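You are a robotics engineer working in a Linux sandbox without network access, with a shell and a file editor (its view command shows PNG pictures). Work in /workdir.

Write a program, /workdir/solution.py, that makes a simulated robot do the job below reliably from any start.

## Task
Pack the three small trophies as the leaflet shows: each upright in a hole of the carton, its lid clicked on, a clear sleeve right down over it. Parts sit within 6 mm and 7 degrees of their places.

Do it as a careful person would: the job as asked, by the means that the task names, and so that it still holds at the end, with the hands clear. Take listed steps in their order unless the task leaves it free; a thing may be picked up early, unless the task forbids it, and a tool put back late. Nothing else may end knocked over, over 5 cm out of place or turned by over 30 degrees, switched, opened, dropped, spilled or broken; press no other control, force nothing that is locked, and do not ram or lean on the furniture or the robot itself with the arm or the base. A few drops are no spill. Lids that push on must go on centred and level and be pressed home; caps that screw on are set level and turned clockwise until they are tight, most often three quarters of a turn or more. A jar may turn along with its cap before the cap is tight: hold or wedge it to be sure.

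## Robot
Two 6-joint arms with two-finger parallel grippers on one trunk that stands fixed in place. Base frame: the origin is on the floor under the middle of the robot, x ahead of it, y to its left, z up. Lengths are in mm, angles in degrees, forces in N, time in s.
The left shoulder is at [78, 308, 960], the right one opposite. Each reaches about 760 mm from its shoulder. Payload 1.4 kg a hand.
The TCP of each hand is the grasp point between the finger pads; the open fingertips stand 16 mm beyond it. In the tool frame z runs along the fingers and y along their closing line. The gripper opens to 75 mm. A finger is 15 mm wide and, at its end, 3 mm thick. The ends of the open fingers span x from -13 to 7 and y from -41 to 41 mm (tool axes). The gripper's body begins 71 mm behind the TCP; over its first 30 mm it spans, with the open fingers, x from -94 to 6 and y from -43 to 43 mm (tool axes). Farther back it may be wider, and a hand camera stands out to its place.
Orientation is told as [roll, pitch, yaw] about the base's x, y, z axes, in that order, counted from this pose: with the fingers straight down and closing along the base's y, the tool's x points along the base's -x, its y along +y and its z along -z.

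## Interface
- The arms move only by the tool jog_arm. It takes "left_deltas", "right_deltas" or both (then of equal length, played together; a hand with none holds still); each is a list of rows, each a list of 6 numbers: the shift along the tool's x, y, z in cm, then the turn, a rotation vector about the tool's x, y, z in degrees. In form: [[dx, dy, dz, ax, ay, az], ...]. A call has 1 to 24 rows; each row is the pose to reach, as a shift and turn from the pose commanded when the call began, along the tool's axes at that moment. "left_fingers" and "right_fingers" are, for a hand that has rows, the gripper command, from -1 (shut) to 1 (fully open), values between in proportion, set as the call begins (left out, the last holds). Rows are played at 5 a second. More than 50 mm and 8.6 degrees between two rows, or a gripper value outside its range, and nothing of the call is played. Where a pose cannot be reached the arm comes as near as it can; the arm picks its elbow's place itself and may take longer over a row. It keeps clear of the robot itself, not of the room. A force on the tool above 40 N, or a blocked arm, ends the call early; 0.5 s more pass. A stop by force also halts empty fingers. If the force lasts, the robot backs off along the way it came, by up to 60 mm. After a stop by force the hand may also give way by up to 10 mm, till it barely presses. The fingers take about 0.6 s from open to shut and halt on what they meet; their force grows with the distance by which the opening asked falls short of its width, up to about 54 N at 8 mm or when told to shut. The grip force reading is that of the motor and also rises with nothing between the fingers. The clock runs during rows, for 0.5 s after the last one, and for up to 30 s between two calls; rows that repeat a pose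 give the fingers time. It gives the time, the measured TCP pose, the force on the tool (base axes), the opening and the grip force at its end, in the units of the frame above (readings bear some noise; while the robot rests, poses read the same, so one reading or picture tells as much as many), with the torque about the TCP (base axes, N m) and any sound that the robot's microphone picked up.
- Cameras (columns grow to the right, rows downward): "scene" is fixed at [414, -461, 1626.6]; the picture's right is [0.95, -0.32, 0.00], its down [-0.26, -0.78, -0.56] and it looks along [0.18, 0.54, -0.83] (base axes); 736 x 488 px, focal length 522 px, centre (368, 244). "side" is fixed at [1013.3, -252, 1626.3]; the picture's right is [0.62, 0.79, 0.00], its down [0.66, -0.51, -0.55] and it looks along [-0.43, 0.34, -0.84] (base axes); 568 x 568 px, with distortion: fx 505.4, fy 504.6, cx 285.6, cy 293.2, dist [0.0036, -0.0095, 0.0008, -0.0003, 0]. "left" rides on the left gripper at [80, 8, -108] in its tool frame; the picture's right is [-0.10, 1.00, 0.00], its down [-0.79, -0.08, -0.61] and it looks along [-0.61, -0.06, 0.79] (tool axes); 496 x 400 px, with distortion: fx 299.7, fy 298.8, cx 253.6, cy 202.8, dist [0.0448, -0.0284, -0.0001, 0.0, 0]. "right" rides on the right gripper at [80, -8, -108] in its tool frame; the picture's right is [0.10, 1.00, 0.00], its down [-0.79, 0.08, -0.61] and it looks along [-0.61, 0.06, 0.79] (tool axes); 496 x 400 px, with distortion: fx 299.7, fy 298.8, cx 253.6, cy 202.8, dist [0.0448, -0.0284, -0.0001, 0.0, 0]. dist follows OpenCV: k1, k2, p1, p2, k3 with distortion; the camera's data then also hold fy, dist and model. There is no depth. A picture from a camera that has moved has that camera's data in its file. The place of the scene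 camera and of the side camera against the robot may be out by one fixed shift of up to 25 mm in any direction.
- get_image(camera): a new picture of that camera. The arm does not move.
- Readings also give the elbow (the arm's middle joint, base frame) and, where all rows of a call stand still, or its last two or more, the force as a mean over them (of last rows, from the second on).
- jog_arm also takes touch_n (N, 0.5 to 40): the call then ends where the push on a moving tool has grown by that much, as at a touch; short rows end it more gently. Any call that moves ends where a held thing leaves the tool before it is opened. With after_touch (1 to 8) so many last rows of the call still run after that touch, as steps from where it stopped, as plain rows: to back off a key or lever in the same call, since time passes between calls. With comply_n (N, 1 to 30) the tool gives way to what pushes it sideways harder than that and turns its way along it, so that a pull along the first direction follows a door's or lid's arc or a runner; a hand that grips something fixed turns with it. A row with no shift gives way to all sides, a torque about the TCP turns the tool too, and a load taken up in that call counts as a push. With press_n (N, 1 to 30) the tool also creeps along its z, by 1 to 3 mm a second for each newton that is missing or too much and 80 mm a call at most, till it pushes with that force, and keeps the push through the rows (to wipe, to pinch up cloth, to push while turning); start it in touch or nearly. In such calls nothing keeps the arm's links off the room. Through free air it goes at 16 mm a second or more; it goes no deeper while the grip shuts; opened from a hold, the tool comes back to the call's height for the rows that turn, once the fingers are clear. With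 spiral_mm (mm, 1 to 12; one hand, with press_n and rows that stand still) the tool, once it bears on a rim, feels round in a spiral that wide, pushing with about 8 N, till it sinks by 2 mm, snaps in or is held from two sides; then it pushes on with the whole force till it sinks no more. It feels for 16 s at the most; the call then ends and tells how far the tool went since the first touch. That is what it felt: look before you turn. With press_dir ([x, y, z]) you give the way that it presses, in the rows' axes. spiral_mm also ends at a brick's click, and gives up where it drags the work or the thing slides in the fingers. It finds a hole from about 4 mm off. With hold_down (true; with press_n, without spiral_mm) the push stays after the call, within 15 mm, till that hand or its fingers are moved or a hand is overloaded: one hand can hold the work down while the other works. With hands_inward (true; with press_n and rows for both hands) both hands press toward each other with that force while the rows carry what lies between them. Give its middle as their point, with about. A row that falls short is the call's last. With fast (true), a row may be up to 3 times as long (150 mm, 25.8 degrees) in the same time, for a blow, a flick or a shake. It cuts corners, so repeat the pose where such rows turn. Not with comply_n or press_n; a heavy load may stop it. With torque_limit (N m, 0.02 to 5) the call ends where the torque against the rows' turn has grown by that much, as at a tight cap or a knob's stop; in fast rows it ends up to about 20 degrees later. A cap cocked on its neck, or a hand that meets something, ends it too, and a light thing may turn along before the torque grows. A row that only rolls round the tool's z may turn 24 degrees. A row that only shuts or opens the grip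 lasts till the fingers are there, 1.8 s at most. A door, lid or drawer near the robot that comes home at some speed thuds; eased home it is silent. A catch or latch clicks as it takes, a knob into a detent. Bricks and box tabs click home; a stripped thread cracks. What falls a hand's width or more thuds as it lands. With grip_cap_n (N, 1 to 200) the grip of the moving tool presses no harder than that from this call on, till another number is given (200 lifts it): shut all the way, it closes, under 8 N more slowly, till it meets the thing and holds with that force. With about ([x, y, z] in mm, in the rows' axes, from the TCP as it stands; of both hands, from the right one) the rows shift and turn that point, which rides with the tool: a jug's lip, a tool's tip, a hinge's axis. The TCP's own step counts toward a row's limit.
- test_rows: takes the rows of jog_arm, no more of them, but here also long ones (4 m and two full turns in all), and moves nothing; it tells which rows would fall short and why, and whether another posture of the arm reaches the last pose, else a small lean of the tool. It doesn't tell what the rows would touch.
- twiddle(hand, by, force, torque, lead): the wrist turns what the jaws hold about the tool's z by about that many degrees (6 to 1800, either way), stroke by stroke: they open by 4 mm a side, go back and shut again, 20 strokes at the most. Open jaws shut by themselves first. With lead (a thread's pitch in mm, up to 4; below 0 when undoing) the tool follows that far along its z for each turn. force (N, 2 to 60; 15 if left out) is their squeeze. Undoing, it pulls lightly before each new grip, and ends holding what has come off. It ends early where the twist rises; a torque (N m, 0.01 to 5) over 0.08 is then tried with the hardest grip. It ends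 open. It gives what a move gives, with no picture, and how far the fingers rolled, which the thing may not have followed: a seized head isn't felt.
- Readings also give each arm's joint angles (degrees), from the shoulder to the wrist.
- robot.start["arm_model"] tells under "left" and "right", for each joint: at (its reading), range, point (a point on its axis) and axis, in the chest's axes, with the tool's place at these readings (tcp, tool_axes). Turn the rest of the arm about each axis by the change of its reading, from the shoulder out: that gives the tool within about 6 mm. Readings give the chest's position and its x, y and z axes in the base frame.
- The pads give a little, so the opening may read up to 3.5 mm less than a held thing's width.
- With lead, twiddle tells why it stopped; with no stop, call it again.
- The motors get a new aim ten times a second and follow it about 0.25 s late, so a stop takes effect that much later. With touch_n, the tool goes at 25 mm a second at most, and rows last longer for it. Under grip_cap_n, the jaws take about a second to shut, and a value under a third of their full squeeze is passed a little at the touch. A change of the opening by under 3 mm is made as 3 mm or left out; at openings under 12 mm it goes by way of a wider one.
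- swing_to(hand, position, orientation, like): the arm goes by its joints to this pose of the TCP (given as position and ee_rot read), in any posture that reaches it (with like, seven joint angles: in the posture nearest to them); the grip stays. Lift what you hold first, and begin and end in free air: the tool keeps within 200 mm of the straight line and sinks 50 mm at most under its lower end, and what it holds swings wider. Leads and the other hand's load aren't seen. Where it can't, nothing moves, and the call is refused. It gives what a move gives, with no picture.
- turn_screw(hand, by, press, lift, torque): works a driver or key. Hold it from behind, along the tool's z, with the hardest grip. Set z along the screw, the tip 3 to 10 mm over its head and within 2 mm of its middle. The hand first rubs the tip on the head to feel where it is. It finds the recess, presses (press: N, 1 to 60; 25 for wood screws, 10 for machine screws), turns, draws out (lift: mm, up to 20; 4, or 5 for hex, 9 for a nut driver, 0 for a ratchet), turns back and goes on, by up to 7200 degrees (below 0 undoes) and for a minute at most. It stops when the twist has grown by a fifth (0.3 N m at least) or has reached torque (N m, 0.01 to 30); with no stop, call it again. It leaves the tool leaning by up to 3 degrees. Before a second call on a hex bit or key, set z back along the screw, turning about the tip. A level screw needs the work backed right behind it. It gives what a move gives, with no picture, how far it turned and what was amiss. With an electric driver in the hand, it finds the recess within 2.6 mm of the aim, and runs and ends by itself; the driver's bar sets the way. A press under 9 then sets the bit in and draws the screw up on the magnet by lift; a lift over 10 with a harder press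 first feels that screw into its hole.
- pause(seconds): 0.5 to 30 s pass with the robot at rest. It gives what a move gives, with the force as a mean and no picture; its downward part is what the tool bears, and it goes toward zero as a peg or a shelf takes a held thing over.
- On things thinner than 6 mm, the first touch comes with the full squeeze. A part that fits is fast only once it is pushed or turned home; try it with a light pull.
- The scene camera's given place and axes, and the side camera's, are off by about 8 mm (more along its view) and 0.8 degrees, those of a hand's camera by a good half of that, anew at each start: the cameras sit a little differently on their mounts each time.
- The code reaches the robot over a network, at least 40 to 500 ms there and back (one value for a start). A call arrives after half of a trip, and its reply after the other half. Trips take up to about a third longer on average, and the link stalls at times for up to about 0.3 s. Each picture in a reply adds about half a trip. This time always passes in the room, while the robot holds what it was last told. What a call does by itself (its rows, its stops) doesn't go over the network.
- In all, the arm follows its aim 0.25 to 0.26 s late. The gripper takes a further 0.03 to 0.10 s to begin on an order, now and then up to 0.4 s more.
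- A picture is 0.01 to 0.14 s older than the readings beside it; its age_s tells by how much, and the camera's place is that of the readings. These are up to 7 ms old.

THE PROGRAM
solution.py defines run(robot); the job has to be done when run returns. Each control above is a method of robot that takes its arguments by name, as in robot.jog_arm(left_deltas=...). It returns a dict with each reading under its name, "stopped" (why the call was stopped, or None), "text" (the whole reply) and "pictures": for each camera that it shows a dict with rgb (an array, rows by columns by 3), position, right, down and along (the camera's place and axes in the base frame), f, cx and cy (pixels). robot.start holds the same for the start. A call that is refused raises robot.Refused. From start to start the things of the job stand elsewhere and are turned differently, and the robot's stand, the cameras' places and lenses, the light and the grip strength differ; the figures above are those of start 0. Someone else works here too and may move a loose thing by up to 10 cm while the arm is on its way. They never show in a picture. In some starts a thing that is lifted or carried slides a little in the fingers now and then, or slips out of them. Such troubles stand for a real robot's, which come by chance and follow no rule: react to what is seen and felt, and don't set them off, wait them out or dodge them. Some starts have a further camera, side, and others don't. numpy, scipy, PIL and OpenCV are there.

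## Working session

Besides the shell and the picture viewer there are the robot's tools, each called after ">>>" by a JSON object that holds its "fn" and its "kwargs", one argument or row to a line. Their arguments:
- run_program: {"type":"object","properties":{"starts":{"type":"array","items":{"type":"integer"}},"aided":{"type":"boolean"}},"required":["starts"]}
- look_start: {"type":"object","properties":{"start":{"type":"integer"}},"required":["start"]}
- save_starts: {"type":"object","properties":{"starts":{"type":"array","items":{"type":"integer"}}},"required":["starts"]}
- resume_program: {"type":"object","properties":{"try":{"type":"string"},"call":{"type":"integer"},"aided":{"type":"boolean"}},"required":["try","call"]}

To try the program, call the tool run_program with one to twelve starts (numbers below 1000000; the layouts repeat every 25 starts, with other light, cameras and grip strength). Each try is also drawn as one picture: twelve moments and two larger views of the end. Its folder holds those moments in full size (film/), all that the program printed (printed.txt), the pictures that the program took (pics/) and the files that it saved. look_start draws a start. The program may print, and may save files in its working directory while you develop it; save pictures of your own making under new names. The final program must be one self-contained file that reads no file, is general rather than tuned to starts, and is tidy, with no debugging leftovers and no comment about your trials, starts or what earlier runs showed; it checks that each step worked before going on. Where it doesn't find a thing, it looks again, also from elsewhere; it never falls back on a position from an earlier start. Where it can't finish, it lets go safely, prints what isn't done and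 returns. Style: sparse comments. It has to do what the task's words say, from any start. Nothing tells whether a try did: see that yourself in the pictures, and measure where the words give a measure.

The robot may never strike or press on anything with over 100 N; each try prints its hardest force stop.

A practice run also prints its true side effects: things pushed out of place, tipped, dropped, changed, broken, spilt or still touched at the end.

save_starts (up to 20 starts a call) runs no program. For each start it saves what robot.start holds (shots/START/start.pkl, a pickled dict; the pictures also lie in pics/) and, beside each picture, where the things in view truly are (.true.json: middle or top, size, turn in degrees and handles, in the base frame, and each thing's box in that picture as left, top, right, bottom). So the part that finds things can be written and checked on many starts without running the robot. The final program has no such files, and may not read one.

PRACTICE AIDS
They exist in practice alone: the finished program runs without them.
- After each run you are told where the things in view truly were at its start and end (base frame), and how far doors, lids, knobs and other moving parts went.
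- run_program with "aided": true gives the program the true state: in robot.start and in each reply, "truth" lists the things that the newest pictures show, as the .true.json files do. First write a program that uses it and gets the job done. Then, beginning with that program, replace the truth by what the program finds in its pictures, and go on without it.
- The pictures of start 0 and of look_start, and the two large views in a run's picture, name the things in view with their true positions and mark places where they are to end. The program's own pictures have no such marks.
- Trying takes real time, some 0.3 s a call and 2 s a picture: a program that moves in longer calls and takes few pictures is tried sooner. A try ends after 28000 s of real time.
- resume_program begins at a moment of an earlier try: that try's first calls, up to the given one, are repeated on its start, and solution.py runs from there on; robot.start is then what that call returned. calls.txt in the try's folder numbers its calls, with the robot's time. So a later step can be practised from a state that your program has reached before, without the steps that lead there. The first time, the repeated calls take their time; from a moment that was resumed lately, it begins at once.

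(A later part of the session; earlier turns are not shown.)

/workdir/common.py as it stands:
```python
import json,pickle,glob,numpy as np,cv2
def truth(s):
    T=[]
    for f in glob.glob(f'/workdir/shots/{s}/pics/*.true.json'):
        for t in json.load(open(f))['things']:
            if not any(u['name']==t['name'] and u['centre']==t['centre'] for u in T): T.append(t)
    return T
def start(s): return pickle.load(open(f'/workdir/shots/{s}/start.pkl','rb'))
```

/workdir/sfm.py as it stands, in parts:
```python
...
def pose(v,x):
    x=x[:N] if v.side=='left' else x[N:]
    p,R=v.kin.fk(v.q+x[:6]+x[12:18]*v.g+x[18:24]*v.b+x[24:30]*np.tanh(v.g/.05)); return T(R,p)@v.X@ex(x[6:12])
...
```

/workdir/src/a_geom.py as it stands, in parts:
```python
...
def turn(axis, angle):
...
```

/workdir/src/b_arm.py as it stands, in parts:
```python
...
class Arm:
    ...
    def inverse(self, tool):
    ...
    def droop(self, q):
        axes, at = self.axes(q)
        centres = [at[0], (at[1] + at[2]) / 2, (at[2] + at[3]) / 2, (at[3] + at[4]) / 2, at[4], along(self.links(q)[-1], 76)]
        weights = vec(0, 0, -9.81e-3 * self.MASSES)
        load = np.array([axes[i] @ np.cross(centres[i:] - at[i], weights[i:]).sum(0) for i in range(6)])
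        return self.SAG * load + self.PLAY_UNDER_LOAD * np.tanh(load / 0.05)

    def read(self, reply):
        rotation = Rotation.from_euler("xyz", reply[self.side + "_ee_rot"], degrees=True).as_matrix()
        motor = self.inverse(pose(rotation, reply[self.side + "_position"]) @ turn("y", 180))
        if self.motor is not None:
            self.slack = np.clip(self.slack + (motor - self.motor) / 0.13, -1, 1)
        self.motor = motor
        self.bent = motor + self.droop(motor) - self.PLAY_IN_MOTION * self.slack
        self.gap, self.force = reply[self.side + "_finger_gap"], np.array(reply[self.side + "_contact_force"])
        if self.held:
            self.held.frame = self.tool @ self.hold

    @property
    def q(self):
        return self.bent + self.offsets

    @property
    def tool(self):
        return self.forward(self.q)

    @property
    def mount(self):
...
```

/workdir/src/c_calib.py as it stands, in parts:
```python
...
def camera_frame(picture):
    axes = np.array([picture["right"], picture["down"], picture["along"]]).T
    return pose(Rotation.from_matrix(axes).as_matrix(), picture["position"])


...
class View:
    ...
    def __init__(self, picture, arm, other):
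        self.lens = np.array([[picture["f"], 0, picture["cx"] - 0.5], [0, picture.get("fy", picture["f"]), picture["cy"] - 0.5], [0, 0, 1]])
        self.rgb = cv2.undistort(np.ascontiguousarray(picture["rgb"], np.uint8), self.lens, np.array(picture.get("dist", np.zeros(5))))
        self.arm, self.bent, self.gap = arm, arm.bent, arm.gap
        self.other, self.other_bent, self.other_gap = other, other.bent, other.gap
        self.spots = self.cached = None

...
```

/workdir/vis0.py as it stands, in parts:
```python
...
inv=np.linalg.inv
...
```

```bash
cd /workdir && cat sheet.py && cat vis0.py && cat base1.py && tail -80 solution.py && python3 -c "
from common import *
for t in truth(13): print(t)
"
```

```text
import sys,cv2,numpy as np,glob,os
def sheet(files,cols=4,scale=1,out='/workdir/v.png'):
    ims=[]
    for f in files:
        im=cv2.imread(f) if isinstance(f,str) else f
        if scale!=1: im=cv2.resize(im,None,fx=scale,fy=scale,interpolation=cv2.INTER_CUBIC if scale>1 else cv2.INTER_AREA)
        if isinstance(f,str): cv2.putText(im,os.path.basename(f),(3,14),0,0.5,(0,0,255),1)
        ims.append(im)
    h=max(i.shape[0] for i in ims); w=max(i.shape[1] for i in ims)
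    cols=min(cols,len(ims)); rows=-(-len(ims)//cols)
    S=np.zeros((rows*h,cols*w,3),np.uint8)
    for k,i in enumerate(ims): S[k//cols*h:k//cols*h+i.shape[0],k%cols*w:k%cols*w+i.shape[1]]=i
    cv2.imwrite(out,S)
if __name__=='__main__': sheet(sys.argv[3:],int(sys.argv[1]),float(sys.argv[2]))
import numpy as np, cv2, pickle
from scipy import ndimage as ni
from scipy.optimize import least_squares
from kin import *
np.set_printoptions(suppress=True,precision=2,linewidth=200)
def T(R,p):
    M=np.eye(4); M[:3,:3]=R; M[:3,3]=p; return M
def ex(v): return T(Rot.from_rotvec(v[3:6],degrees=True).as_matrix(),v[:3])
def lg(M): return np.r_[M[:3,3],Rot.from_matrix(M[:3,:3]).as_rotvec(degrees=True)]
inv=np.linalg.inv
def ap(M,P): return P@M[:3,:3].T+M[:3,3]
class View:
    def __init__(s,c):
        s.K=np.array([[c['f'],0,c['cx']-.5],[0,c.get('fy',c['f']),c['cy']-.5],[0,0,1]])
        s.rgb=cv2.undistort(c['rgb'],s.K,np.array(c['dist'])) if 'dist' in c else c['rgb']
        s.T=T(Rot.from_matrix(np.array([c['right'],c['down'],c['along']]).T).as_matrix(),c['position'])
        s.f=s.rgb.astype(np.float32)
    def px(s,P): 
        q=P@s.K.T; return q[...,:2]/q[...,2:]
def load(run):
    log=pickle.load(open(f'/workdir/runs/{run}/log.pkl','rb')); out=[]; hist=[]
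    for r in log:
        if 'clock' in r: last=r; hist.append(r)
        if 'tag' in r:
            c=list(r['pictures'])[0]; v=View(r['pictures'][c]); v.side=c; v.tag=r['tag']; v.r=last; v.hist=hist[:]; v.truth=r.get('truth')
            if c in('left','right'): v.q=np.array(last[c+'_joint angles'])[J]; v.tool=T(rpy(*last[c+'_ee_rot']),last[c+'_position'])
            out.append(v)
    return log[0],out
def samp(im,uv):
    sh=uv.shape[:-1]; u=uv.reshape(-1,uv.shape[-2],2).astype(np.float32)
    return cv2.remap(im,u[...,0],u[...,1],cv2.INTER_CUBIC,borderMode=cv2.BORDER_REPLICATE).reshape(sh+im.shape[2:])
def cells(v):
    g=cv2.GaussianBlur(v.f.min(2),(0,0),0.8); out=[]
    for th in np.arange(90,220,8):
        cs,h=cv2.findContours((g>th).astype(np.uint8),cv2.RETR_CCOMP,cv2.CHAIN_APPROX_NONE)
        for i,c in enumerate(cs):
            if h[0,i,3]<0 or len(c)<15: continue
            a=cv2.contourArea(c); par=cs[h[0,i,3]]; A=cv2.contourArea(par)
            e=cv2.fitEllipse(c)
            if .03<a/A<.13 and A>.9*cv2.contourArea(cv2.convexHull(par)) and abs(a/(np.pi/4*e[1][0]*e[1][1])-1)<.08:
                if all(np.linalg.norm(np.array(e[0])-o)>8 for o in out): out.append(np.array(e[0]))
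    return np.array(out)
def carton_edges(eye,g):
    hf,rh,ch,w,pitch=g
    P=[];D=[];kind=[]
    def line(a,b,k,n=10):
        a=np.array(a,float);b=np.array(b,float)
        for t in np.linspace(.08,.92,n): P.append(a+(b-a)*t);D.append((b-a)/np.linalg.norm(b-a));kind.append(k)
    sq=np.array([[1,-1],[1,1],[-1,1],[-1,-1],[1,-1]])
    for cx in(-pitch,0,pitch):
        for a,b in zip(sq,sq[1:]):
            n=(a+b)/2; out=n@(eye[:2]-[cx,0])>39
            z=38 if out else hf
            line([cx+a[0]*w,a[1]*w,z],[cx+b[0]*w,b[1]*w,z],0)
        for t in np.linspace(0,2*np.pi,17)[:-1]: P.append([cx+rh*np.cos(t),rh*np.sin(t),ch]);D.append([np.sin(t),-np.cos(t),0]);kind.append(1)
    for a,b in zip(sq,sq[1:]):
        n=(a+b)/2; S=np.array([123,42]); out=n@(eye[:2]-n*S)>0
        line([*(a*S),0 if out else 38],[*(b*S),0 if out else 38],2,24 if n[1] else 10)
    return np.array(P),np.array(D),np.array(kind)
def measure(v,M,g,rad):
    eye=inv(M)[:3,3]; P,D,k=carton_edges(eye,g)
    up=P+(eye-P)*((38-P[:,2])/(eye[2]-P[:,2]))[:,None]; cx=np.round(P[:,0]/81)*81
    ok=(k>0)|((abs(up[:,0]-cx)<=g[3]+.01)&(abs(up[:,1])<=g[3]+.01))
    u=v.px(ap(M,P)); t=v.px(ap(M,P+D))-u; t/=np.linalg.norm(t,axis=1)[:,None]; n=np.c_[t[:,1],-t[:,0]]
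    s=np.arange(-rad,rad+.01,.25); uv=u[:,None]+n[:,None]*s[:,None]
    f=cv2.GaussianBlur(v.f,(0,0),.6)
    pr=samp(f,uv); a=np.where((k<2)[:,None],pr[...,2],2.5*(pr[...,2]-.75*pr[...,0])); gr=np.gradient(a,.25,axis=1)
    i=gr.argmax(1); ok&=(gr.max(1)>8)&(i>0)&(i<len(s)-1)&(samp(v.free,uv).min(1)>.9)
    return ok,u+n*s[i][:,None],n,eye
def fit_carton(v,M,g):
    for rad in(10,6,3,2):
        ok,u,n,eye=measure(v,M,g,rad); P=carton_edges(eye,g)[0]
        r=least_squares(lambda x:((v.px(ap(M@ex(x),P))-u)*n).sum(1)[ok],np.zeros(6),loss='cauchy',f_scale=rad/5); M=M@ex(r.x)
    v.meas=(ok,u,n,eye)
    return M,np.median(abs(r.fun)),ok.sum()
import cv2, pickle, time
class Arm:
    def __init__(s,robot,side,log):
        s.robot=robot; s.side=side; s.log=log; s.take(robot.start)
        s.K=Kin(robot.start['arm_model'][side],np.array(robot.start['chest position']))
        c=robot.start['pictures'][side]
        s.camp=s.R.T@(c['position']-s.p); s.camR=s.R.T@np.array([c['right'],c['down'],c['along']]).T
        s.cp=s.p.copy(); s.cR=s.R.copy(); s.q0=s.q.copy()
    def take(s,r):
        s.r=r; s.p=np.array(r[s.side+'_position']); s.R=rpy(*r[s.side+'_ee_rot']); s.q=np.array(r[s.side+'_joint angles'])[J]; s.log.append(r)
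    def play(s,poses,fingers=None,**kw):
        for i in range(0,len(poses),24):
            ch=poses[i:i+24]
            rows=[list(map(float,np.r_[s.cR.T@(p-s.cp)/10,Rot.from_matrix(s.cR.T@R).as_rotvec(degrees=True)])) for p,R in ch]
            a={s.side+'_deltas':rows}
            if fingers is not None: a[s.side+'_fingers']=fingers
            t=time.time(); r=s.robot.jog_arm(**a,**kw); s.take(r); p,R=ch[-1]; s.cp=p; s.cR=R
            print(s.side,'t',r['clock'],'real %.1f'%(time.time()-t),'cmd',p.round(1),'err',(s.p-p).round(1),Rot.from_matrix(s.R@R.T).as_rotvec(degrees=True).round(1),'F',r[s.side+'_contact_force'],'gap',r[s.side+'_finger_gap'],r[s.side+'_finger_force'],'q',s.q,r['stopped'],{k:v for k,v in r.items() if k not in s.robot.start and 'allow' not in k})
            if r['stopped'] or np.linalg.norm(s.p-p)>20: s.cp=s.p.copy(); s.cR=s.R.copy(); break
        return r
    def goq(s,q,**kw):
        q0=s.K.ik(s.cp,s.cR,s.q)[0]
        for n in range(1,100):
            P=[s.K.fk(q0+(q-q0)*i/n) for i in range(n+1)]
            if all(np.linalg.norm(a[0]-b[0])<35 and Rot.from_matrix(a[1].T@b[1]).magnitude()<np.radians(7) for a,b in zip(P,P[1:])): break
        return s.play(P[1:],**kw)
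    def go(s,p,R,step=30,hold=0,**kw):
        p=np.array(p,float); w=Rot.from_matrix(s.cR.T@R).as_rotvec()
        n=int(max(1,np.ceil(np.linalg.norm(p-s.cp)/step),np.ceil(np.linalg.norm(w)/np.radians(7))))
        return s.play([(s.cp+(p-s.cp)*min(1,i/n),s.cR@Rot.from_rotvec(w*min(1,i/n)).as_matrix()) for i in range(1,n+1+hold)],**kw)
    def pic(s,c=None,tag=''):
        t=time.time(); r=s.robot.get_image(camera=c or s.side); r['tag']=tag; s.log.append(r); print('pic',tag,round(time.time()-t,1)); return r
    def low(s,p,R):
        pts=np.array([[0,41,16],[0,-41,16],[100,0,-108],[80,25,-108],[80,-25,-108],[-94,43,-71],[-94,-43,-71],[-20,75,-60],[-20,-75,-60]])
        return p+pts@R.T
    def views(s,target,n,d0,d1,zmin,rng,extra=lambda P:True):
        out=[]
        while len(out)<n:
            az=rng.uniform(0,2*np.pi); el=np.radians(rng.uniform(30,90)); d=rng.uniform(d0,d1)
            v=-np.array([np.cos(az)*np.cos(el),np.sin(az)*np.cos(el),np.sin(el)])
            ray=s.camR@np.array([0,-0.33,1]); ray/=np.linalg.norm(ray)
            R=rot(v,rng.uniform(0,2*np.pi))@Rot.align_vectors([v],[ray])[0].as_matrix()
            p=target-v*d-R@s.camp
            P=s.low(p,R)
            if P[:,2].min()<zmin or not extra(P): continue
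            q,e,m=s.K.ik(p,R,np.array([0,30,90,30,90,0.]))
            if e<1 and m>4 and 25<q[4]<155 and q[2]>25 and abs(q[0])<70: out.append(q)
        res=[];q=s.q
        while out:
            i=np.argmin([np.abs(o-q).max() for o in out]); q=out.pop(i); res.append(q)
        return res
        s.robot=robot; s.side=side; s.log=log; s.take(robot.start)
        s.K=Kin(robot.start['arm_model'][side],np.array(robot.start['chest position']))
        c=robot.start['pictures'][side]
        s.camp=s.R.T@(c['position']-s.p); s.camR=s.R.T@np.array([c['right'],c['down'],c['along']]).T
        s.cp=s.p.copy(); s.cR=s.R.copy(); s.q0=s.q.copy()
    def take(s,r):
        s.r=r; s.p=np.array(r[s.side+'_position']); s.R=rpy(*r[s.side+'_ee_rot']); s.q=np.array(r[s.side+'_joint angles'])[J]; s.log.append(r)
    def play(s,poses,fingers=None,**kw):
        for i in range(0,len(poses),24):
            ch=poses[i:i+24]
            rows=[list(map(float,np.r_[s.cR.T@(p-s.cp)/10,Rot.from_matrix(s.cR.T@R).as_rotvec(degrees=True)])) for p,R in ch]
            a={s.side+'_deltas':rows}
            if fingers is not None: a[s.side+'_fingers']=fingers
            t=time.time(); r=s.robot.jog_arm(**a,**kw); s.take(r); p,R=ch[-1]; s.cp=p; s.cR=R
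            print(s.side,'t',r['clock'],'real %.1f'%(time.time()-t),'cmd',p.round(1),'err',(s.p-p).round(1),Rot.from_matrix(s.R@R.T).as_rotvec(degrees=True).round(1),'F',r[s.side+'_contact_force'],'gap',r[s.side+'_finger_gap'],r[s.side+'_finger_force'],'q',s.q,r['stopped'],{k:v for k,v in r.items() if k not in s.robot.start and 'allow' not in k})
            if r['stopped'] or np.linalg.norm(s.p-p)>20: s.cp=s.p.copy(); s.cR=s.R.copy(); break
        return r
    def goq(s,q,**kw):
        q0=s.K.ik(s.cp,s.cR,s.q)[0]
        for n in range(1,100):
            P=[s.K.fk(q0+(q-q0)*i/n) for i in range(n+1)]
            if all(np.linalg.norm(a[0]-b[0])<35 and Rot.from_matrix(a[1].T@b[1]).magnitude()<np.radians(7) for a,b in zip(P,P[1:])): break
        return s.play(P[1:],**kw)
    def go(s,p,R,step=30,hold=0,**kw):
        p=np.array(p,float); w=Rot.from_matrix(s.cR.T@R).as_rotvec()
        n=int(max(1,np.ceil(np.linalg.norm(p-s.cp)/step),np.ceil(np.linalg.norm(w)/np.radians(7))))
        return s.play([(s.cp+(p-s.cp)*min(1,i/n),s.cR@Rot.from_rotvec(w*min(1,i/n)).as_matrix()) for i in range(1,n+1+hold)],**kw)
    def pic(s,c=None,tag=''):
        t=time.time(); r=s.robot.get_image(camera=c or s.side); r['tag']=tag; s.log.append(r); print('pic',tag,round(time.time()-t,1)); return r
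    def low(s,p,R):
        pts=np.array([[0,41,16],[0,-41,16],[100,0,-108],[80,25,-108],[80,-25,-108],[-94,43,-71],[-94,-43,-71],[-20,75,-60],[-20,-75,-60]])
        return p+pts@R.T
    def views(s,target,n,d0,d1,zmin,rng,extra=lambda P:True):
        out=[]
        while len(out)<n:
            az=rng.uniform(0,2*np.pi); el=np.radians(rng.uniform(30,90)); d=rng.uniform(d0,d1)
            v=-np.array([np.cos(az)*np.cos(el),np.sin(az)*np.cos(el),np.sin(el)])
            ray=s.camR@np.array([0,-0.33,1]); ray/=np.linalg.norm(ray)
            R=rot(v,rng.uniform(0,2*np.pi))@Rot.align_vectors([v],[ray])[0].as_matrix()
            p=target-v*d-R@s.camp
            P=s.low(p,R)
            if P[:,2].min()<zmin or not extra(P): continue
            q,e,m=s.K.ik(p,R,np.array([0,30,90,30,90,0.]))
            if e<1 and m>4 and 25<q[4]<155 and q[2]>25 and abs(q[0])<70: out.append(q)
        res=[];q=s.q
        while out:
            i=np.argmin([np.abs(o-q).max() for o in out]); q=out.pop(i); res.append(q)
        return res
def run(robot):
    import sys; sys.stdout=open('log.txt','w')
    np.set_printoptions(suppress=True,precision=2,linewidth=200)
    log=[]; rng=np.random.default_rng(0)
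    L=Arm(robot,'left',log); R=Arm(robot,'right',log)
    T=robot.start['truth']; g=lambda n:[np.array(t['centre']) for t in T if t['name']==n]
    c=g('three-cell carton')[0]
    ok=lambda P:all(np.all((np.linalg.norm(P[:,:2]-s[:2],axis=1)>80)|(P[:,2]>940)) for s in g('clear sleeve'))
    home=np.array([-15,0,90,60,90,0.])
    for A in (L,R): A.goq(home)
    for t in g('small trophy')[1:]:
        for q in L.views(t,7,150,210,c[2]+70,rng,ok): L.goq(q); L.pic(tag='trophy')
    for f in (1,0,-1,1):
        L.go(c+[0,40,130],rpy(0,0,-30),fingers=f,hold=3); L.pic(tag='fingers')
    L.goq(home)
    for q in R.views(g('clear sleeve')[1]+[0,0,30],8,190,300,945,rng,ok): R.goq(q); R.pic(tag='sleeve')
    R.goq(np.array([35,0,90,60,90,0.]))
    l=g('small lid')[0]
    for d,r in [([-70,40,100],(0,-10,20)),([-70,40,50],(0,-20,0)),([-80,40,40],(0,-40,0)),([-10,35,60],(0,0,0)),([20,35,60],(0,15,0)),([-70,40,100],(0,-10,20))]:
        R.go(l+d,rpy(*r)); R.pic(tag='lid')
    R.goq(np.array([35,0,90,60,90,0.]))
    R.go([330,-60,1010],rpy(0,-12,60))
    for r in [(0,-80,-60),(0,-45,-60),(0,0,-60),(0,0,0),(0,0,40),(0,0,-120),(-60,0,0),(-40,0,30)]:
        p=np.array([400,130,900.])-rpy(*r)@[0,0,-50]
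        q,e,m=L.K.ik(p,rpy(*r),L.q); print(q,e,m)
        if e<1 and m>0: L.goq(q); R.pic(tag='hand')
    R.goq(home)
    q=np.array([20,45,65,20,90,0.]); L.goq(q)
    for d in [3,3,.2,.2,.1,.1,0,0,-.2,-.2,-.2,-.2,-.2,-3,0,0,.5,.5,.5]:
        q=q+d*np.array([1,-1,1,1,1,1]); L.goq(q); print('TRACK',d,L.K.ik(L.p,L.R,L.q)[0]-q)
    L.goq(home)
    pickle.dump(log,open('log.pkl','wb')); sys.stdout.flush()
{'name': 'three-cell carton', 'centre': [385.0, 1.0, 757.0], 'size': [246.0, 84.0, 38.0], 'yaw': -93.0, 'tilt': 0, 'foot_top_z': [738.0, 776.0], 'box': [232, 235, 330, 352]}
{'name': 'small trophy', 'centre': [431.0, 394.0, 767.0], 'size': [55.0, 58.0, 149.0], 'yaw': 168.0, 'tilt': 85, 'foot_top_z': [733.0, 802.0], 'box': [350, 151, 415, 186]}
{'name': 'clear sleeve', 'centre': [355.0, -279.0, 822.0], 'size': [73.0, 73.0, 160.0], 'yaw': -89.0, 'tilt': 0, 'foot_top_z': [742.0, 902.0], 'box': [167, 354, 218, 422]}
{'name': 'small trophy', 'centre': [429.0, 313.0, 767.0], 'size': [55.0, 58.0, 149.0], 'yaw': 5.0, 'tilt': 85, 'foot_top_z': [733.0, 802.0], 'box': [330, 165, 396, 209]}
{'name': 'clear sleeve', 'centre': [457.0, -277.0, 822.0], 'size': [73.0, 73.0, 160.0], 'yaw': -89.0, 'tilt': 0, 'foot_top_z': [742.0, 902.0], 'box': [222, 377, 266, 446]}
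{'name': 'small trophy', 'centre': [422.0, 232.0, 767.0], 'size': [55.0, 58.0, 149.0], 'yaw': -175.0, 'tilt': 85, 'foot_top_z': [733.0, 802.0], 'box': [315, 199, 382, 238]}
{'name': 'clear sleeve', 'centre': [559.0, -275.0, 822.0], 'size': [73.0, 73.0, 160.0], 'yaw': -89.0, 'tilt': 0, 'foot_top_z': [742.0, 902.0], 'box': [277, 404, 321, 471]}
{'name': 'small lid', 'centre': [365.0, -187.0, 761.0], 'size': [48.0, 48.0, 38.0], 'yaw': -89.0, 'tilt': 0, 'foot_top_z': [742.0, 780.0], 'box': [216, 352, 241, 376]}
{'name': 'small lid', 'centre': [455.0, -185.0, 761.0], 'size': [48.0, 48.0, 38.0], 'yaw': -89.0, 'tilt': 0, 'foot_top_z': [742.0, 780.0], 'box': [257, 371, 282, 396]}
{'name': 'small lid', 'centre': [545.0, -184.0, 761.0], 'size': [48.0, 48.0, 38.0], 'yaw': -89.0, 'tilt': 0, 'foot_top_z': [742.0, 780.0], 'box': [300, 391, 326, 417]}
{'name': 'small crate', 'centre': [428.0, 313.0, 768.0], 'size': [300.0, 230.0, 60.0], 'yaw': -93.0, 'tilt': 0, 'foot_top_z': [738.0, 798.0], 'box': [291, 120, 439, 253]}
{'name': 'champion plate', 'centre': [363.0, 543.0, 773.0], 'size': [56.0, 3.0, 30.0], 'yaw': -90.0, 'tilt': 0, 'foot_top_z': [758.0, 788.0], 'box': [375, 97, 385, 119]}
{'name': 'slotted block', 'centre': [363.0, 543.0, 753.0], 'size': [80.0, 45.0, 29.0], 'yaw': -90.0, 'tilt': 0, 'foot_top_z': [738.0, 767.0], 'box': [364, 100, 394, 129]}
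{'name': 'two-handled cup', 'centre': [463.0, 534.0, 774.0], 'size': [91.0, 54.0, 72.0], 'yaw': -90.0, 'tilt': 0, 'foot_top_z': [738.0, 810.0], 'box': [407, 105, 432, 142]}
{'name': 'sleeve tray', 'centre': [456.0, -237.0, 744.0], 'size': [190.0, 300.0, 12.0], 'yaw': -89.0, 'tilt': 0, 'foot_top_z': [738.0, 750.0], 'box': [164, 336, 349, 489]}
{'name': 'folded yellow t-shirt', 'centre': [484.0, -487.0, 790.0], 'size': [189.0, 229.0, 21.0], 'yaw': -90.0, 'tilt': 0, 'foot_top_z': [780.0, 801.0], 'box': [117, 464, 273, 589]}
```

```bash
cd /workdir && python3 sheet.py 2 1.3 shots/13/pics/*scene.png shots/13/pics/*left.png shots/13/pics/*right.png start0/pics/000_scene.png; ls runs/008_start24/pics | head -80
```

```text
000_left.json
000_left.png
000_right.json
000_right.png
000_scene.json
000_scene.png
000_side.json
000_side.png
005_left.json
005_left.png
007_left.json
007_left.png
010_left.json
010_left.png
012_left.json
012_left.png
015_left.json
015_left.png
017_left.json
017_left.png
019_left.json
019_left.png
021_left.json
021_left.png
024_left.json
024_left.png
026_left.json
026_left.png
028_left.json
028_left.png
031_left.json
031_left.png
033_left.json
033_left.png
035_left.json
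035_left.png
038_left.json
038_left.png
040_left.json
040_left.png
042_left.json
042_left.png
045_left.json
045_left.png
049_right.json
049_right.png
051_right.json
051_right.png
053_right.json
053_right.png
056_right.json
056_right.png
058_right.json
058_right.png
062_right.json
062_right.png
064_right.json
064_right.png
067_right.json
067_right.png
070_right.json
070_right.png
073_right.json
073_right.png
075_right.json
075_right.png
077_right.json
077_right.png
080_right.json
080_right.png
082_right.json
082_right.png
088_right.json
088_right.png
090_right.json
090_right.png
092_right.json
092_right.png
095_right.json
095_right.png
```

View /workdir/v.png

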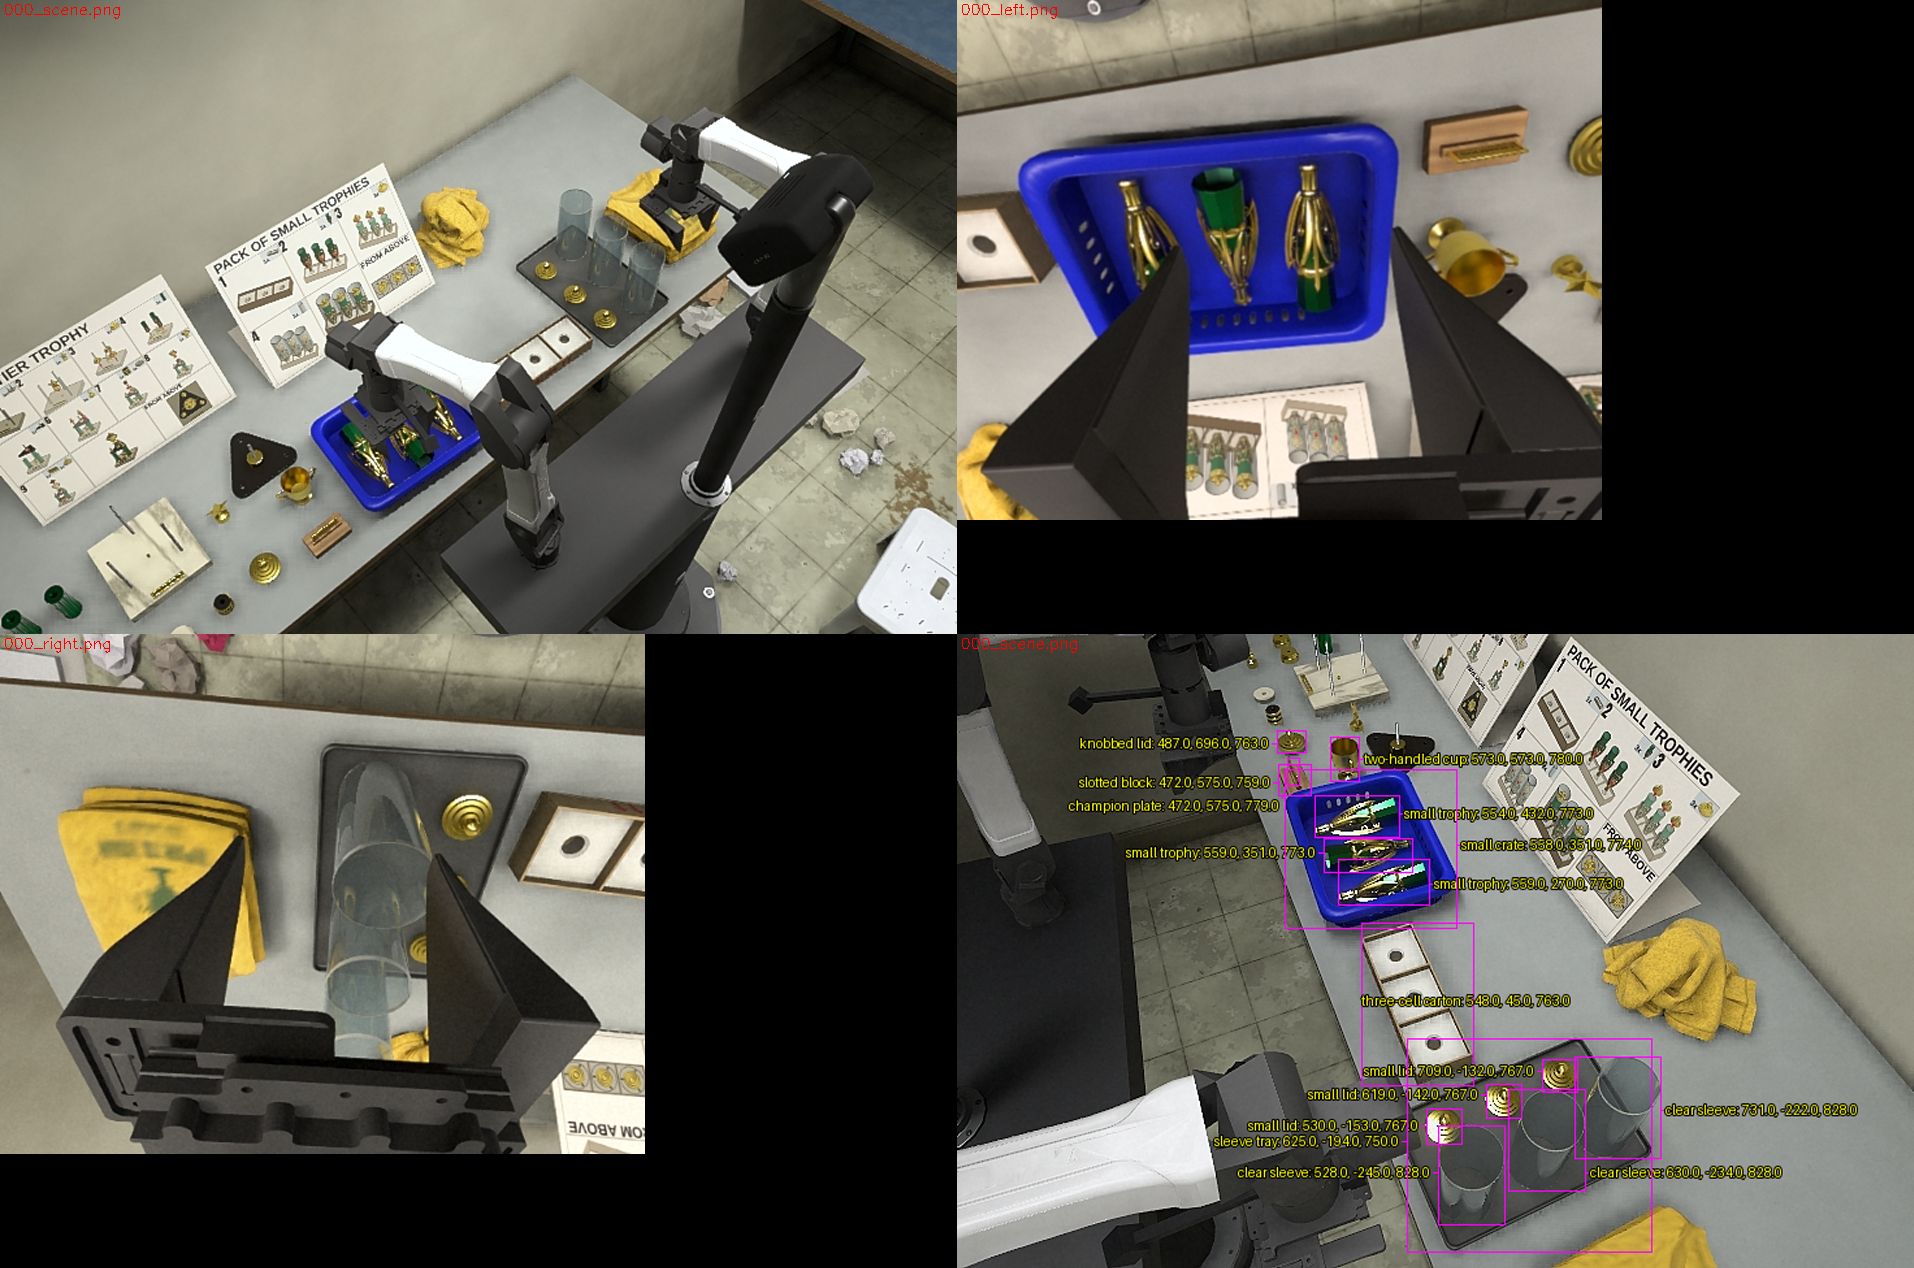

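```bash
cd /workdir && python3 - <<'E'
import re
s=open('src/b_arm.py').read()
old=s[s.index("    def read(self, reply):"):s.index("    @property\n    def q(self):")]
new='''    def read(self, reply):
        rotation = Rotation.from_euler("xyz", reply[self.side + "_ee_rot"], degrees=True).as_matrix()
        self.gap, self.force = reply[self.side + "_finger_gap"], np.array(reply[self.side + "_contact_force"])
        self.note(pose(rotation, reply[self.side + "_position"]) @ turn("y", 180))

    def note(self, tool):
        motor = self.inverse(tool)
        if self.motor is not None:
            self.slack = np.clip(self.slack + (motor - self.motor) / 0.13, -1, 1)
        self.motor = motor
        self.bent = motor + self.droop(motor) - self.PLAY_IN_MOTION * self.slack
        if self.held:
            self.held.frame = self.tool @ self.hold

'''
open('src/b_arm.py','w').write(s.replace(old,new))
s=open('src/c_calib.py').read()
s=s.replace("        self.arm, self.bent, self.gap = arm, arm.bent, arm.gap\n","        arm.note(camera_frame(picture) @ inv(arm.nominal_mount))\n        self.arm, self.bent, self.gap = arm, arm.bent, arm.gap\n")
open('src/c_calib.py','w').write(s)
E
python3 t_cal.py; sed -n 1,200p sfm.py
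```

```text
[-0.67 -7.32  5.04  0.    0.    0.  ] 0.428944168055546
[-2.91  3.39 -9.9   0.    0.    0.  ] 0.29462975934522184
(np.float64(0.36578318186625197), np.float64(4753.657048296403)) 4.171768426895142
[ 0.4   0.65 -0.42  1.41  1.93 -2.  ] [-0.45 -7.76  3.31  0.01  0.    0.08] [-2.54 -2.38 -2.32 -2.14 -1.89 -1.77 -2.27 -2.2  -1.66] [-1.55 -1.65]
[ 1.33  0.58 -0.54  1.25  3.1   3.17] [ -2.3    5.11 -15.21   0.12  -0.34  -0.09] [-1.8  -1.69 -1.49 -0.78 -0.27  0.11 -0.69 -0.7   0.39] [0.61 1.46]
(np.float64(0.3705603821484846), np.float64(4723.419769505983))
[ 0.41  0.58 -0.31  1.37  1.94 -2.48] [-1.46 -7.54  5.13  0.06  0.28 -0.27] [-1.24 -1.   -0.82 -0.86 -0.48 -0.16 -0.35 -0.21  0.42] [-0.56 -1.73]
[ 1.36  0.54 -0.59  1.31  3.08  3.11] [ -2.02   4.66 -12.92   0.15  -0.4   -0.01] [-1.14 -0.98 -0.73 -0.41  0.15  0.59  0.08  0.09  1.21] [0.09 1.16]
[ 6.97 -2.72  1.58  0.    0.    0.  ] 0.416516670242687
[ 3.52  0.86 -5.56  0.    0.    0.  ] 0.3499757893511919
(np.float64(0.4545571454249665), np.float64(3887.1885929609048)) 3.9392595291137695
[ 0.19  0.92 -0.23  0.09  0.98 -1.36] [ 7.2  -1.5  -2.74  0.06  0.06 -0.11] [-1.77 -1.61 -1.43 -0.63 -0.58  0.06 -0.55 -0.97  0.1 ] [0.61 1.34]
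[-0.45  1.06 -0.08  0.19 -0.83  1.79] [  4.48   2.53 -10.52   0.03  -0.44  -0.4 ] [-1.44 -1.28 -1.19 -0.24  0.12  0.54 -0.09 -0.25  0.63] [1.58 1.91]
(np.float64(0.4562182513823303), np.float64(3875.456924120886))
[ 0.21  0.9  -0.28  0.16  1.   -1.84] [ 5.95 -2.23 -0.04  0.07  0.34 -0.43] [-0.95 -0.75 -0.5  -0.34 -0.26  0.43  0.27 -0.12  0.99] [ 0.16 -0.14]
[-0.44  0.96 -0.09  0.27 -0.84  1.61] [ 4.68  1.6  -7.45  0.04 -0.57 -0.18] [-0.89 -0.7  -0.56 -0.27  0.09  0.51  0.31  0.16  1.06] [0.08 1.07]
[-1.06 -0.72  0.57  0.    0.    0.  ] 0.523233455057176
[ 0.2   2.63 -2.45  0.    0.    0.  ] 0.7468051703317378
(np.float64(0.3784753483114171), np.float64(4364.220086113767)) 3.7385497093200684
[-0.84  0.7  -0.07  3.36 -0.56 -1.63] [-1.41 -1.24 -1.35 -0.3   0.21  0.26] [-1.74 -1.71 -1.59 -1.38 -0.98 -0.72 -1.03 -1.48 -0.82] [-0.5  -0.37]
[ 0.44  0.3   0.44  1.2  -0.76 -2.03] [ 0.72  1.24 -3.19 -0.65 -0.08 -0.15] [-1.75 -1.68 -1.37 -1.38 -0.68 -0.39 -0.81 -1.01 -0.51] [ 0.19 -1.03]
(np.float64(0.3838936213818318), np.float64(4341.829235790938))
[-0.85  0.67  0.04  3.29 -0.57 -1.91] [-1.87 -1.18  0.12 -0.28  0.38  0.02] [-0.82 -0.74 -0.54 -0.5  -0.02  0.36  0.26 -0.14  0.58] [ 0.16 -0.42]
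[ 0.49  0.34  0.43  1.17 -0.76 -2.63] [ 1.72  1.23 -1.69 -0.62 -0.44  0.35] [-0.91 -0.78 -0.4  -0.62  0.14  0.53  0.32  0.16  0.71] [-0.42 -0.11]
from vis0 import *
from c3 import grav
import time,sys
from scipy.sparse import coo_matrix
from scipy.sparse.csgraph import connected_components
sift=cv2.SIFT_create(contrastThreshold=.012,enable_precise_upscale=True)
def prep(run):
    st,V=load(run)
    Ks={s:Kin(st['arm_model'][s],np.array([0,0,960.])) for s in('left','right')}
    for side in Ks:
        W=[v for v in V if v.side==side]; K=Ks[side]
        m=np.percentile([v.f.max(2) for v in W],70,axis=0)<95; m[:140]=0; m[300:]=1
        m=np.maximum.accumulate(ni.binary_opening(m),axis=0); free=ni.binary_erosion(~m,iterations=8).astype(np.uint8)
        X=inv(W[0].tool)@W[0].T; X=X@ex(np.mean([lg(inv(X)@inv(v.tool)@v.T) for v in W],0))
        for v in W:
            k,d=sift.detectAndCompute(cv2.cvtColor(v.rgb,cv2.COLOR_RGB2GRAY),free)
            sz=np.array([a.size for a in k]); v.k=np.array([a.pt for a in k])[sz<9]; d=d[sz<9]; v.d=np.sqrt(d/d.sum(1)[:,None])
            tool=v.T@inv(X); v.X=X; v.kin=K
            v.q=K.ik(tool[:3,3],tool[:3,:3],v.q)[0]; v.g=grav(K,v.q)
            b=np.zeros(6)
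            for h0,h1 in zip(v.hist,v.hist[1:]): b=np.clip(b+(np.array(h1[side+'_joint angles'])[J]-np.array(h0[side+'_joint angles'])[J])/.15,-1,1)
            v.b=b
            v.ray=np.c_[v.k,np.ones(len(v.k))]@inv(v.K).T@v.T[:3,:3].T; v.ray/=np.linalg.norm(v.ray,axis=1)[:,None]
    return st,[v for v in V if v.side in Ks]
def tracks(V):
    off=np.cumsum([0]+[len(v.k) for v in V]); E=[]
    for i,a in enumerate(V):
        for j,b in enumerate(V[:i]):
            S=a.d@b.d.T; x=np.arange(len(S)); y=S.argmax(1); best=S[x,y]; mutual=S.argmax(0)[y]==x; S[x,y]=0
            ok=mutual&(1-best<.55*(1-S.max(1)))
            n=np.cross(a.T[:3,3]-b.T[:3,3],a.ray); n/=np.linalg.norm(n,axis=1)[:,None]
            ok&=abs((n*b.ray[y]).sum(1))<.2
            if ok.sum()>=6: E.append(np.c_[off[i]+x[ok],off[j]+y[ok]])
    return np.vstack(E),np.repeat(np.arange(len(V)),np.diff(off)),np.vstack([(v.k-v.K[:2,2])/np.diag(v.K)[:2] for v in V])
N=33
def pose(v,x):
    x=x[:N] if v.side=='left' else x[N:]
    p,R=v.kin.fk(v.q+x[:6]+x[12:18]*v.g+x[18:24]*v.b+x[24:30]*np.tanh(v.g/.05)); return T(R,p)@v.X@ex(x[6:12])
def solve(V,tr,sig,x0=None,verbose=False):
    E,vi,uv=tr; sig=np.tile(sig,2); x0=np.zeros(2*N) if x0 is None else np.tile(x0,2); x=x0.copy(); act=np.nonzero(sig)[0]
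    sd=np.array([v.side!='left' for v in V])*N
    for it,th in enumerate([60,30,12,6,3,2,1.5,1.5,1.5]):
        Ts=np.array([pose(v,x) for v in V]); ray=np.einsum('nij,nj->ni',Ts[vi,:3,:3],np.c_[uv,np.ones(len(uv))]); ray/=np.linalg.norm(ray,axis=1)[:,None]; eye=Ts[vi,:3,3]
        d=eye[E[:,0]]-eye[E[:,1]]; na=np.cross(d,ray[E[:,0]]); nb=np.cross(d,ray[E[:,1]]); e=300*(na*ray[E[:,1]]).sum(1)/np.sqrt((na**2+nb**2).sum(1))
        G=E[abs(e)<th]
        if it<4: o=G.ravel(); t=np.repeat(np.arange(len(G)),2)
        else:
            lab=connected_components(coo_matrix((np.ones(len(G)),G.T),shape=(len(uv),)*2),directed=False)[1]; o=np.unique(G); t=np.unique(lab[o],return_inverse=True)[1]
        S=coo_matrix((np.ones(len(o)),(t,np.arange(len(o))))).tocsr(); acc=lambda A:(S@A.reshape(len(o),-1)).reshape((-1,)+A.shape[1:])
        w=np.ones(len(o)); Q=np.eye(3)-ray[o,:,None]*ray[o,None,:]
        def res(Ts,x):
            c=np.einsum('nji,nj->ni',Ts[vi[o],:3,:3],P[t]-Ts[vi[o],:3,3]); k=sd[vi[o]]
            return 300*(c[:,:2]/c[:,2:]*(1+x[k+30,None]/100)-uv[o])+np.c_[x[k+31],x[k+32]],c
        for _ in range(4):
            P=np.linalg.solve(acc(Q*w[:,None,None])+1e-9*np.eye(3),acc(Q@eye[o,:,None]*w[:,None,None]))[...,0]
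            r,c=res(Ts,x); w0=1/(1+(r**2).sum(1)/(th/3)**2)*(c[:,2]>80)*(c[:,2]<4000); w=w0*(300/np.maximum(c[:,2],80))**2+1e-6
        B=np.zeros((len(o),2,3)); B[:,0,0]=B[:,1,1]=1; B[:,:,2]=-c[:,:2]/c[:,2:]; B=300*B/c[:,2,None,None]@Ts[vi[o],:3,:3].transpose(0,2,1)
        A=np.stack([(res(np.array([pose(v,x+1e-3*np.eye(2*N)[k]) if s==k//N*N else t0 for v,s,t0 in zip(V,sd,Ts)]),x+1e-3*np.eye(2*N)[k])[0]-r)*1e3 for k in act]+[r],-1)
        sw=np.sqrt(w0)[:,None,None]; A*=sw; B*=sw; Bt=B.transpose(0,2,1)
        A=(A-B@np.linalg.solve(acc(Bt@B)+1e-9*np.eye(3),acc(Bt@A))[t]).reshape(-1,len(act)+1); H=A.T@A
        Hh=H[:-1,:-1]+np.diag(1/sig[act]**2); x[act]-=np.linalg.solve(Hh,H[:-1,-1]+(x-x0)[act]/sig[act]**2)
    return x,np.median(np.linalg.norm(r,axis=1)),w0.sum(),P[acc(w0[:,None])[:,0]>2.5]
base=np.r_[1,1,1,3,3,3,6,6,6,.5,.5,.5]
if __name__=='__main__':
  for run in sys.argv[1:]:
    st,V=prep(run); tr=tracks(V); print(run,len(tr[0]))
    Z=np.zeros(6);O=np.ones(6)
    for name,sig in [('off',np.r_[base,Z,Z,Z,0,0,0]),('dir',np.r_[base,Z,O,Z,0,0,0]),('sag dir',np.r_[base,O,O,Z,0,0,0]),('all',np.r_[base,O,O,O,0,0,0]),('lens',np.r_[base,O,O,O,2,5,5])]:
        t=time.time(); x,e,n,P=solve(V,tr,sig); print(name,round(e,3),round(n),round(time.time()-t))
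        if name in('sag dir','lens'):
          for y in x.reshape(2,-1): print('   ',*[y[i:i+6] for i in range(0,N,6) if y[i:i+6].any()])
```

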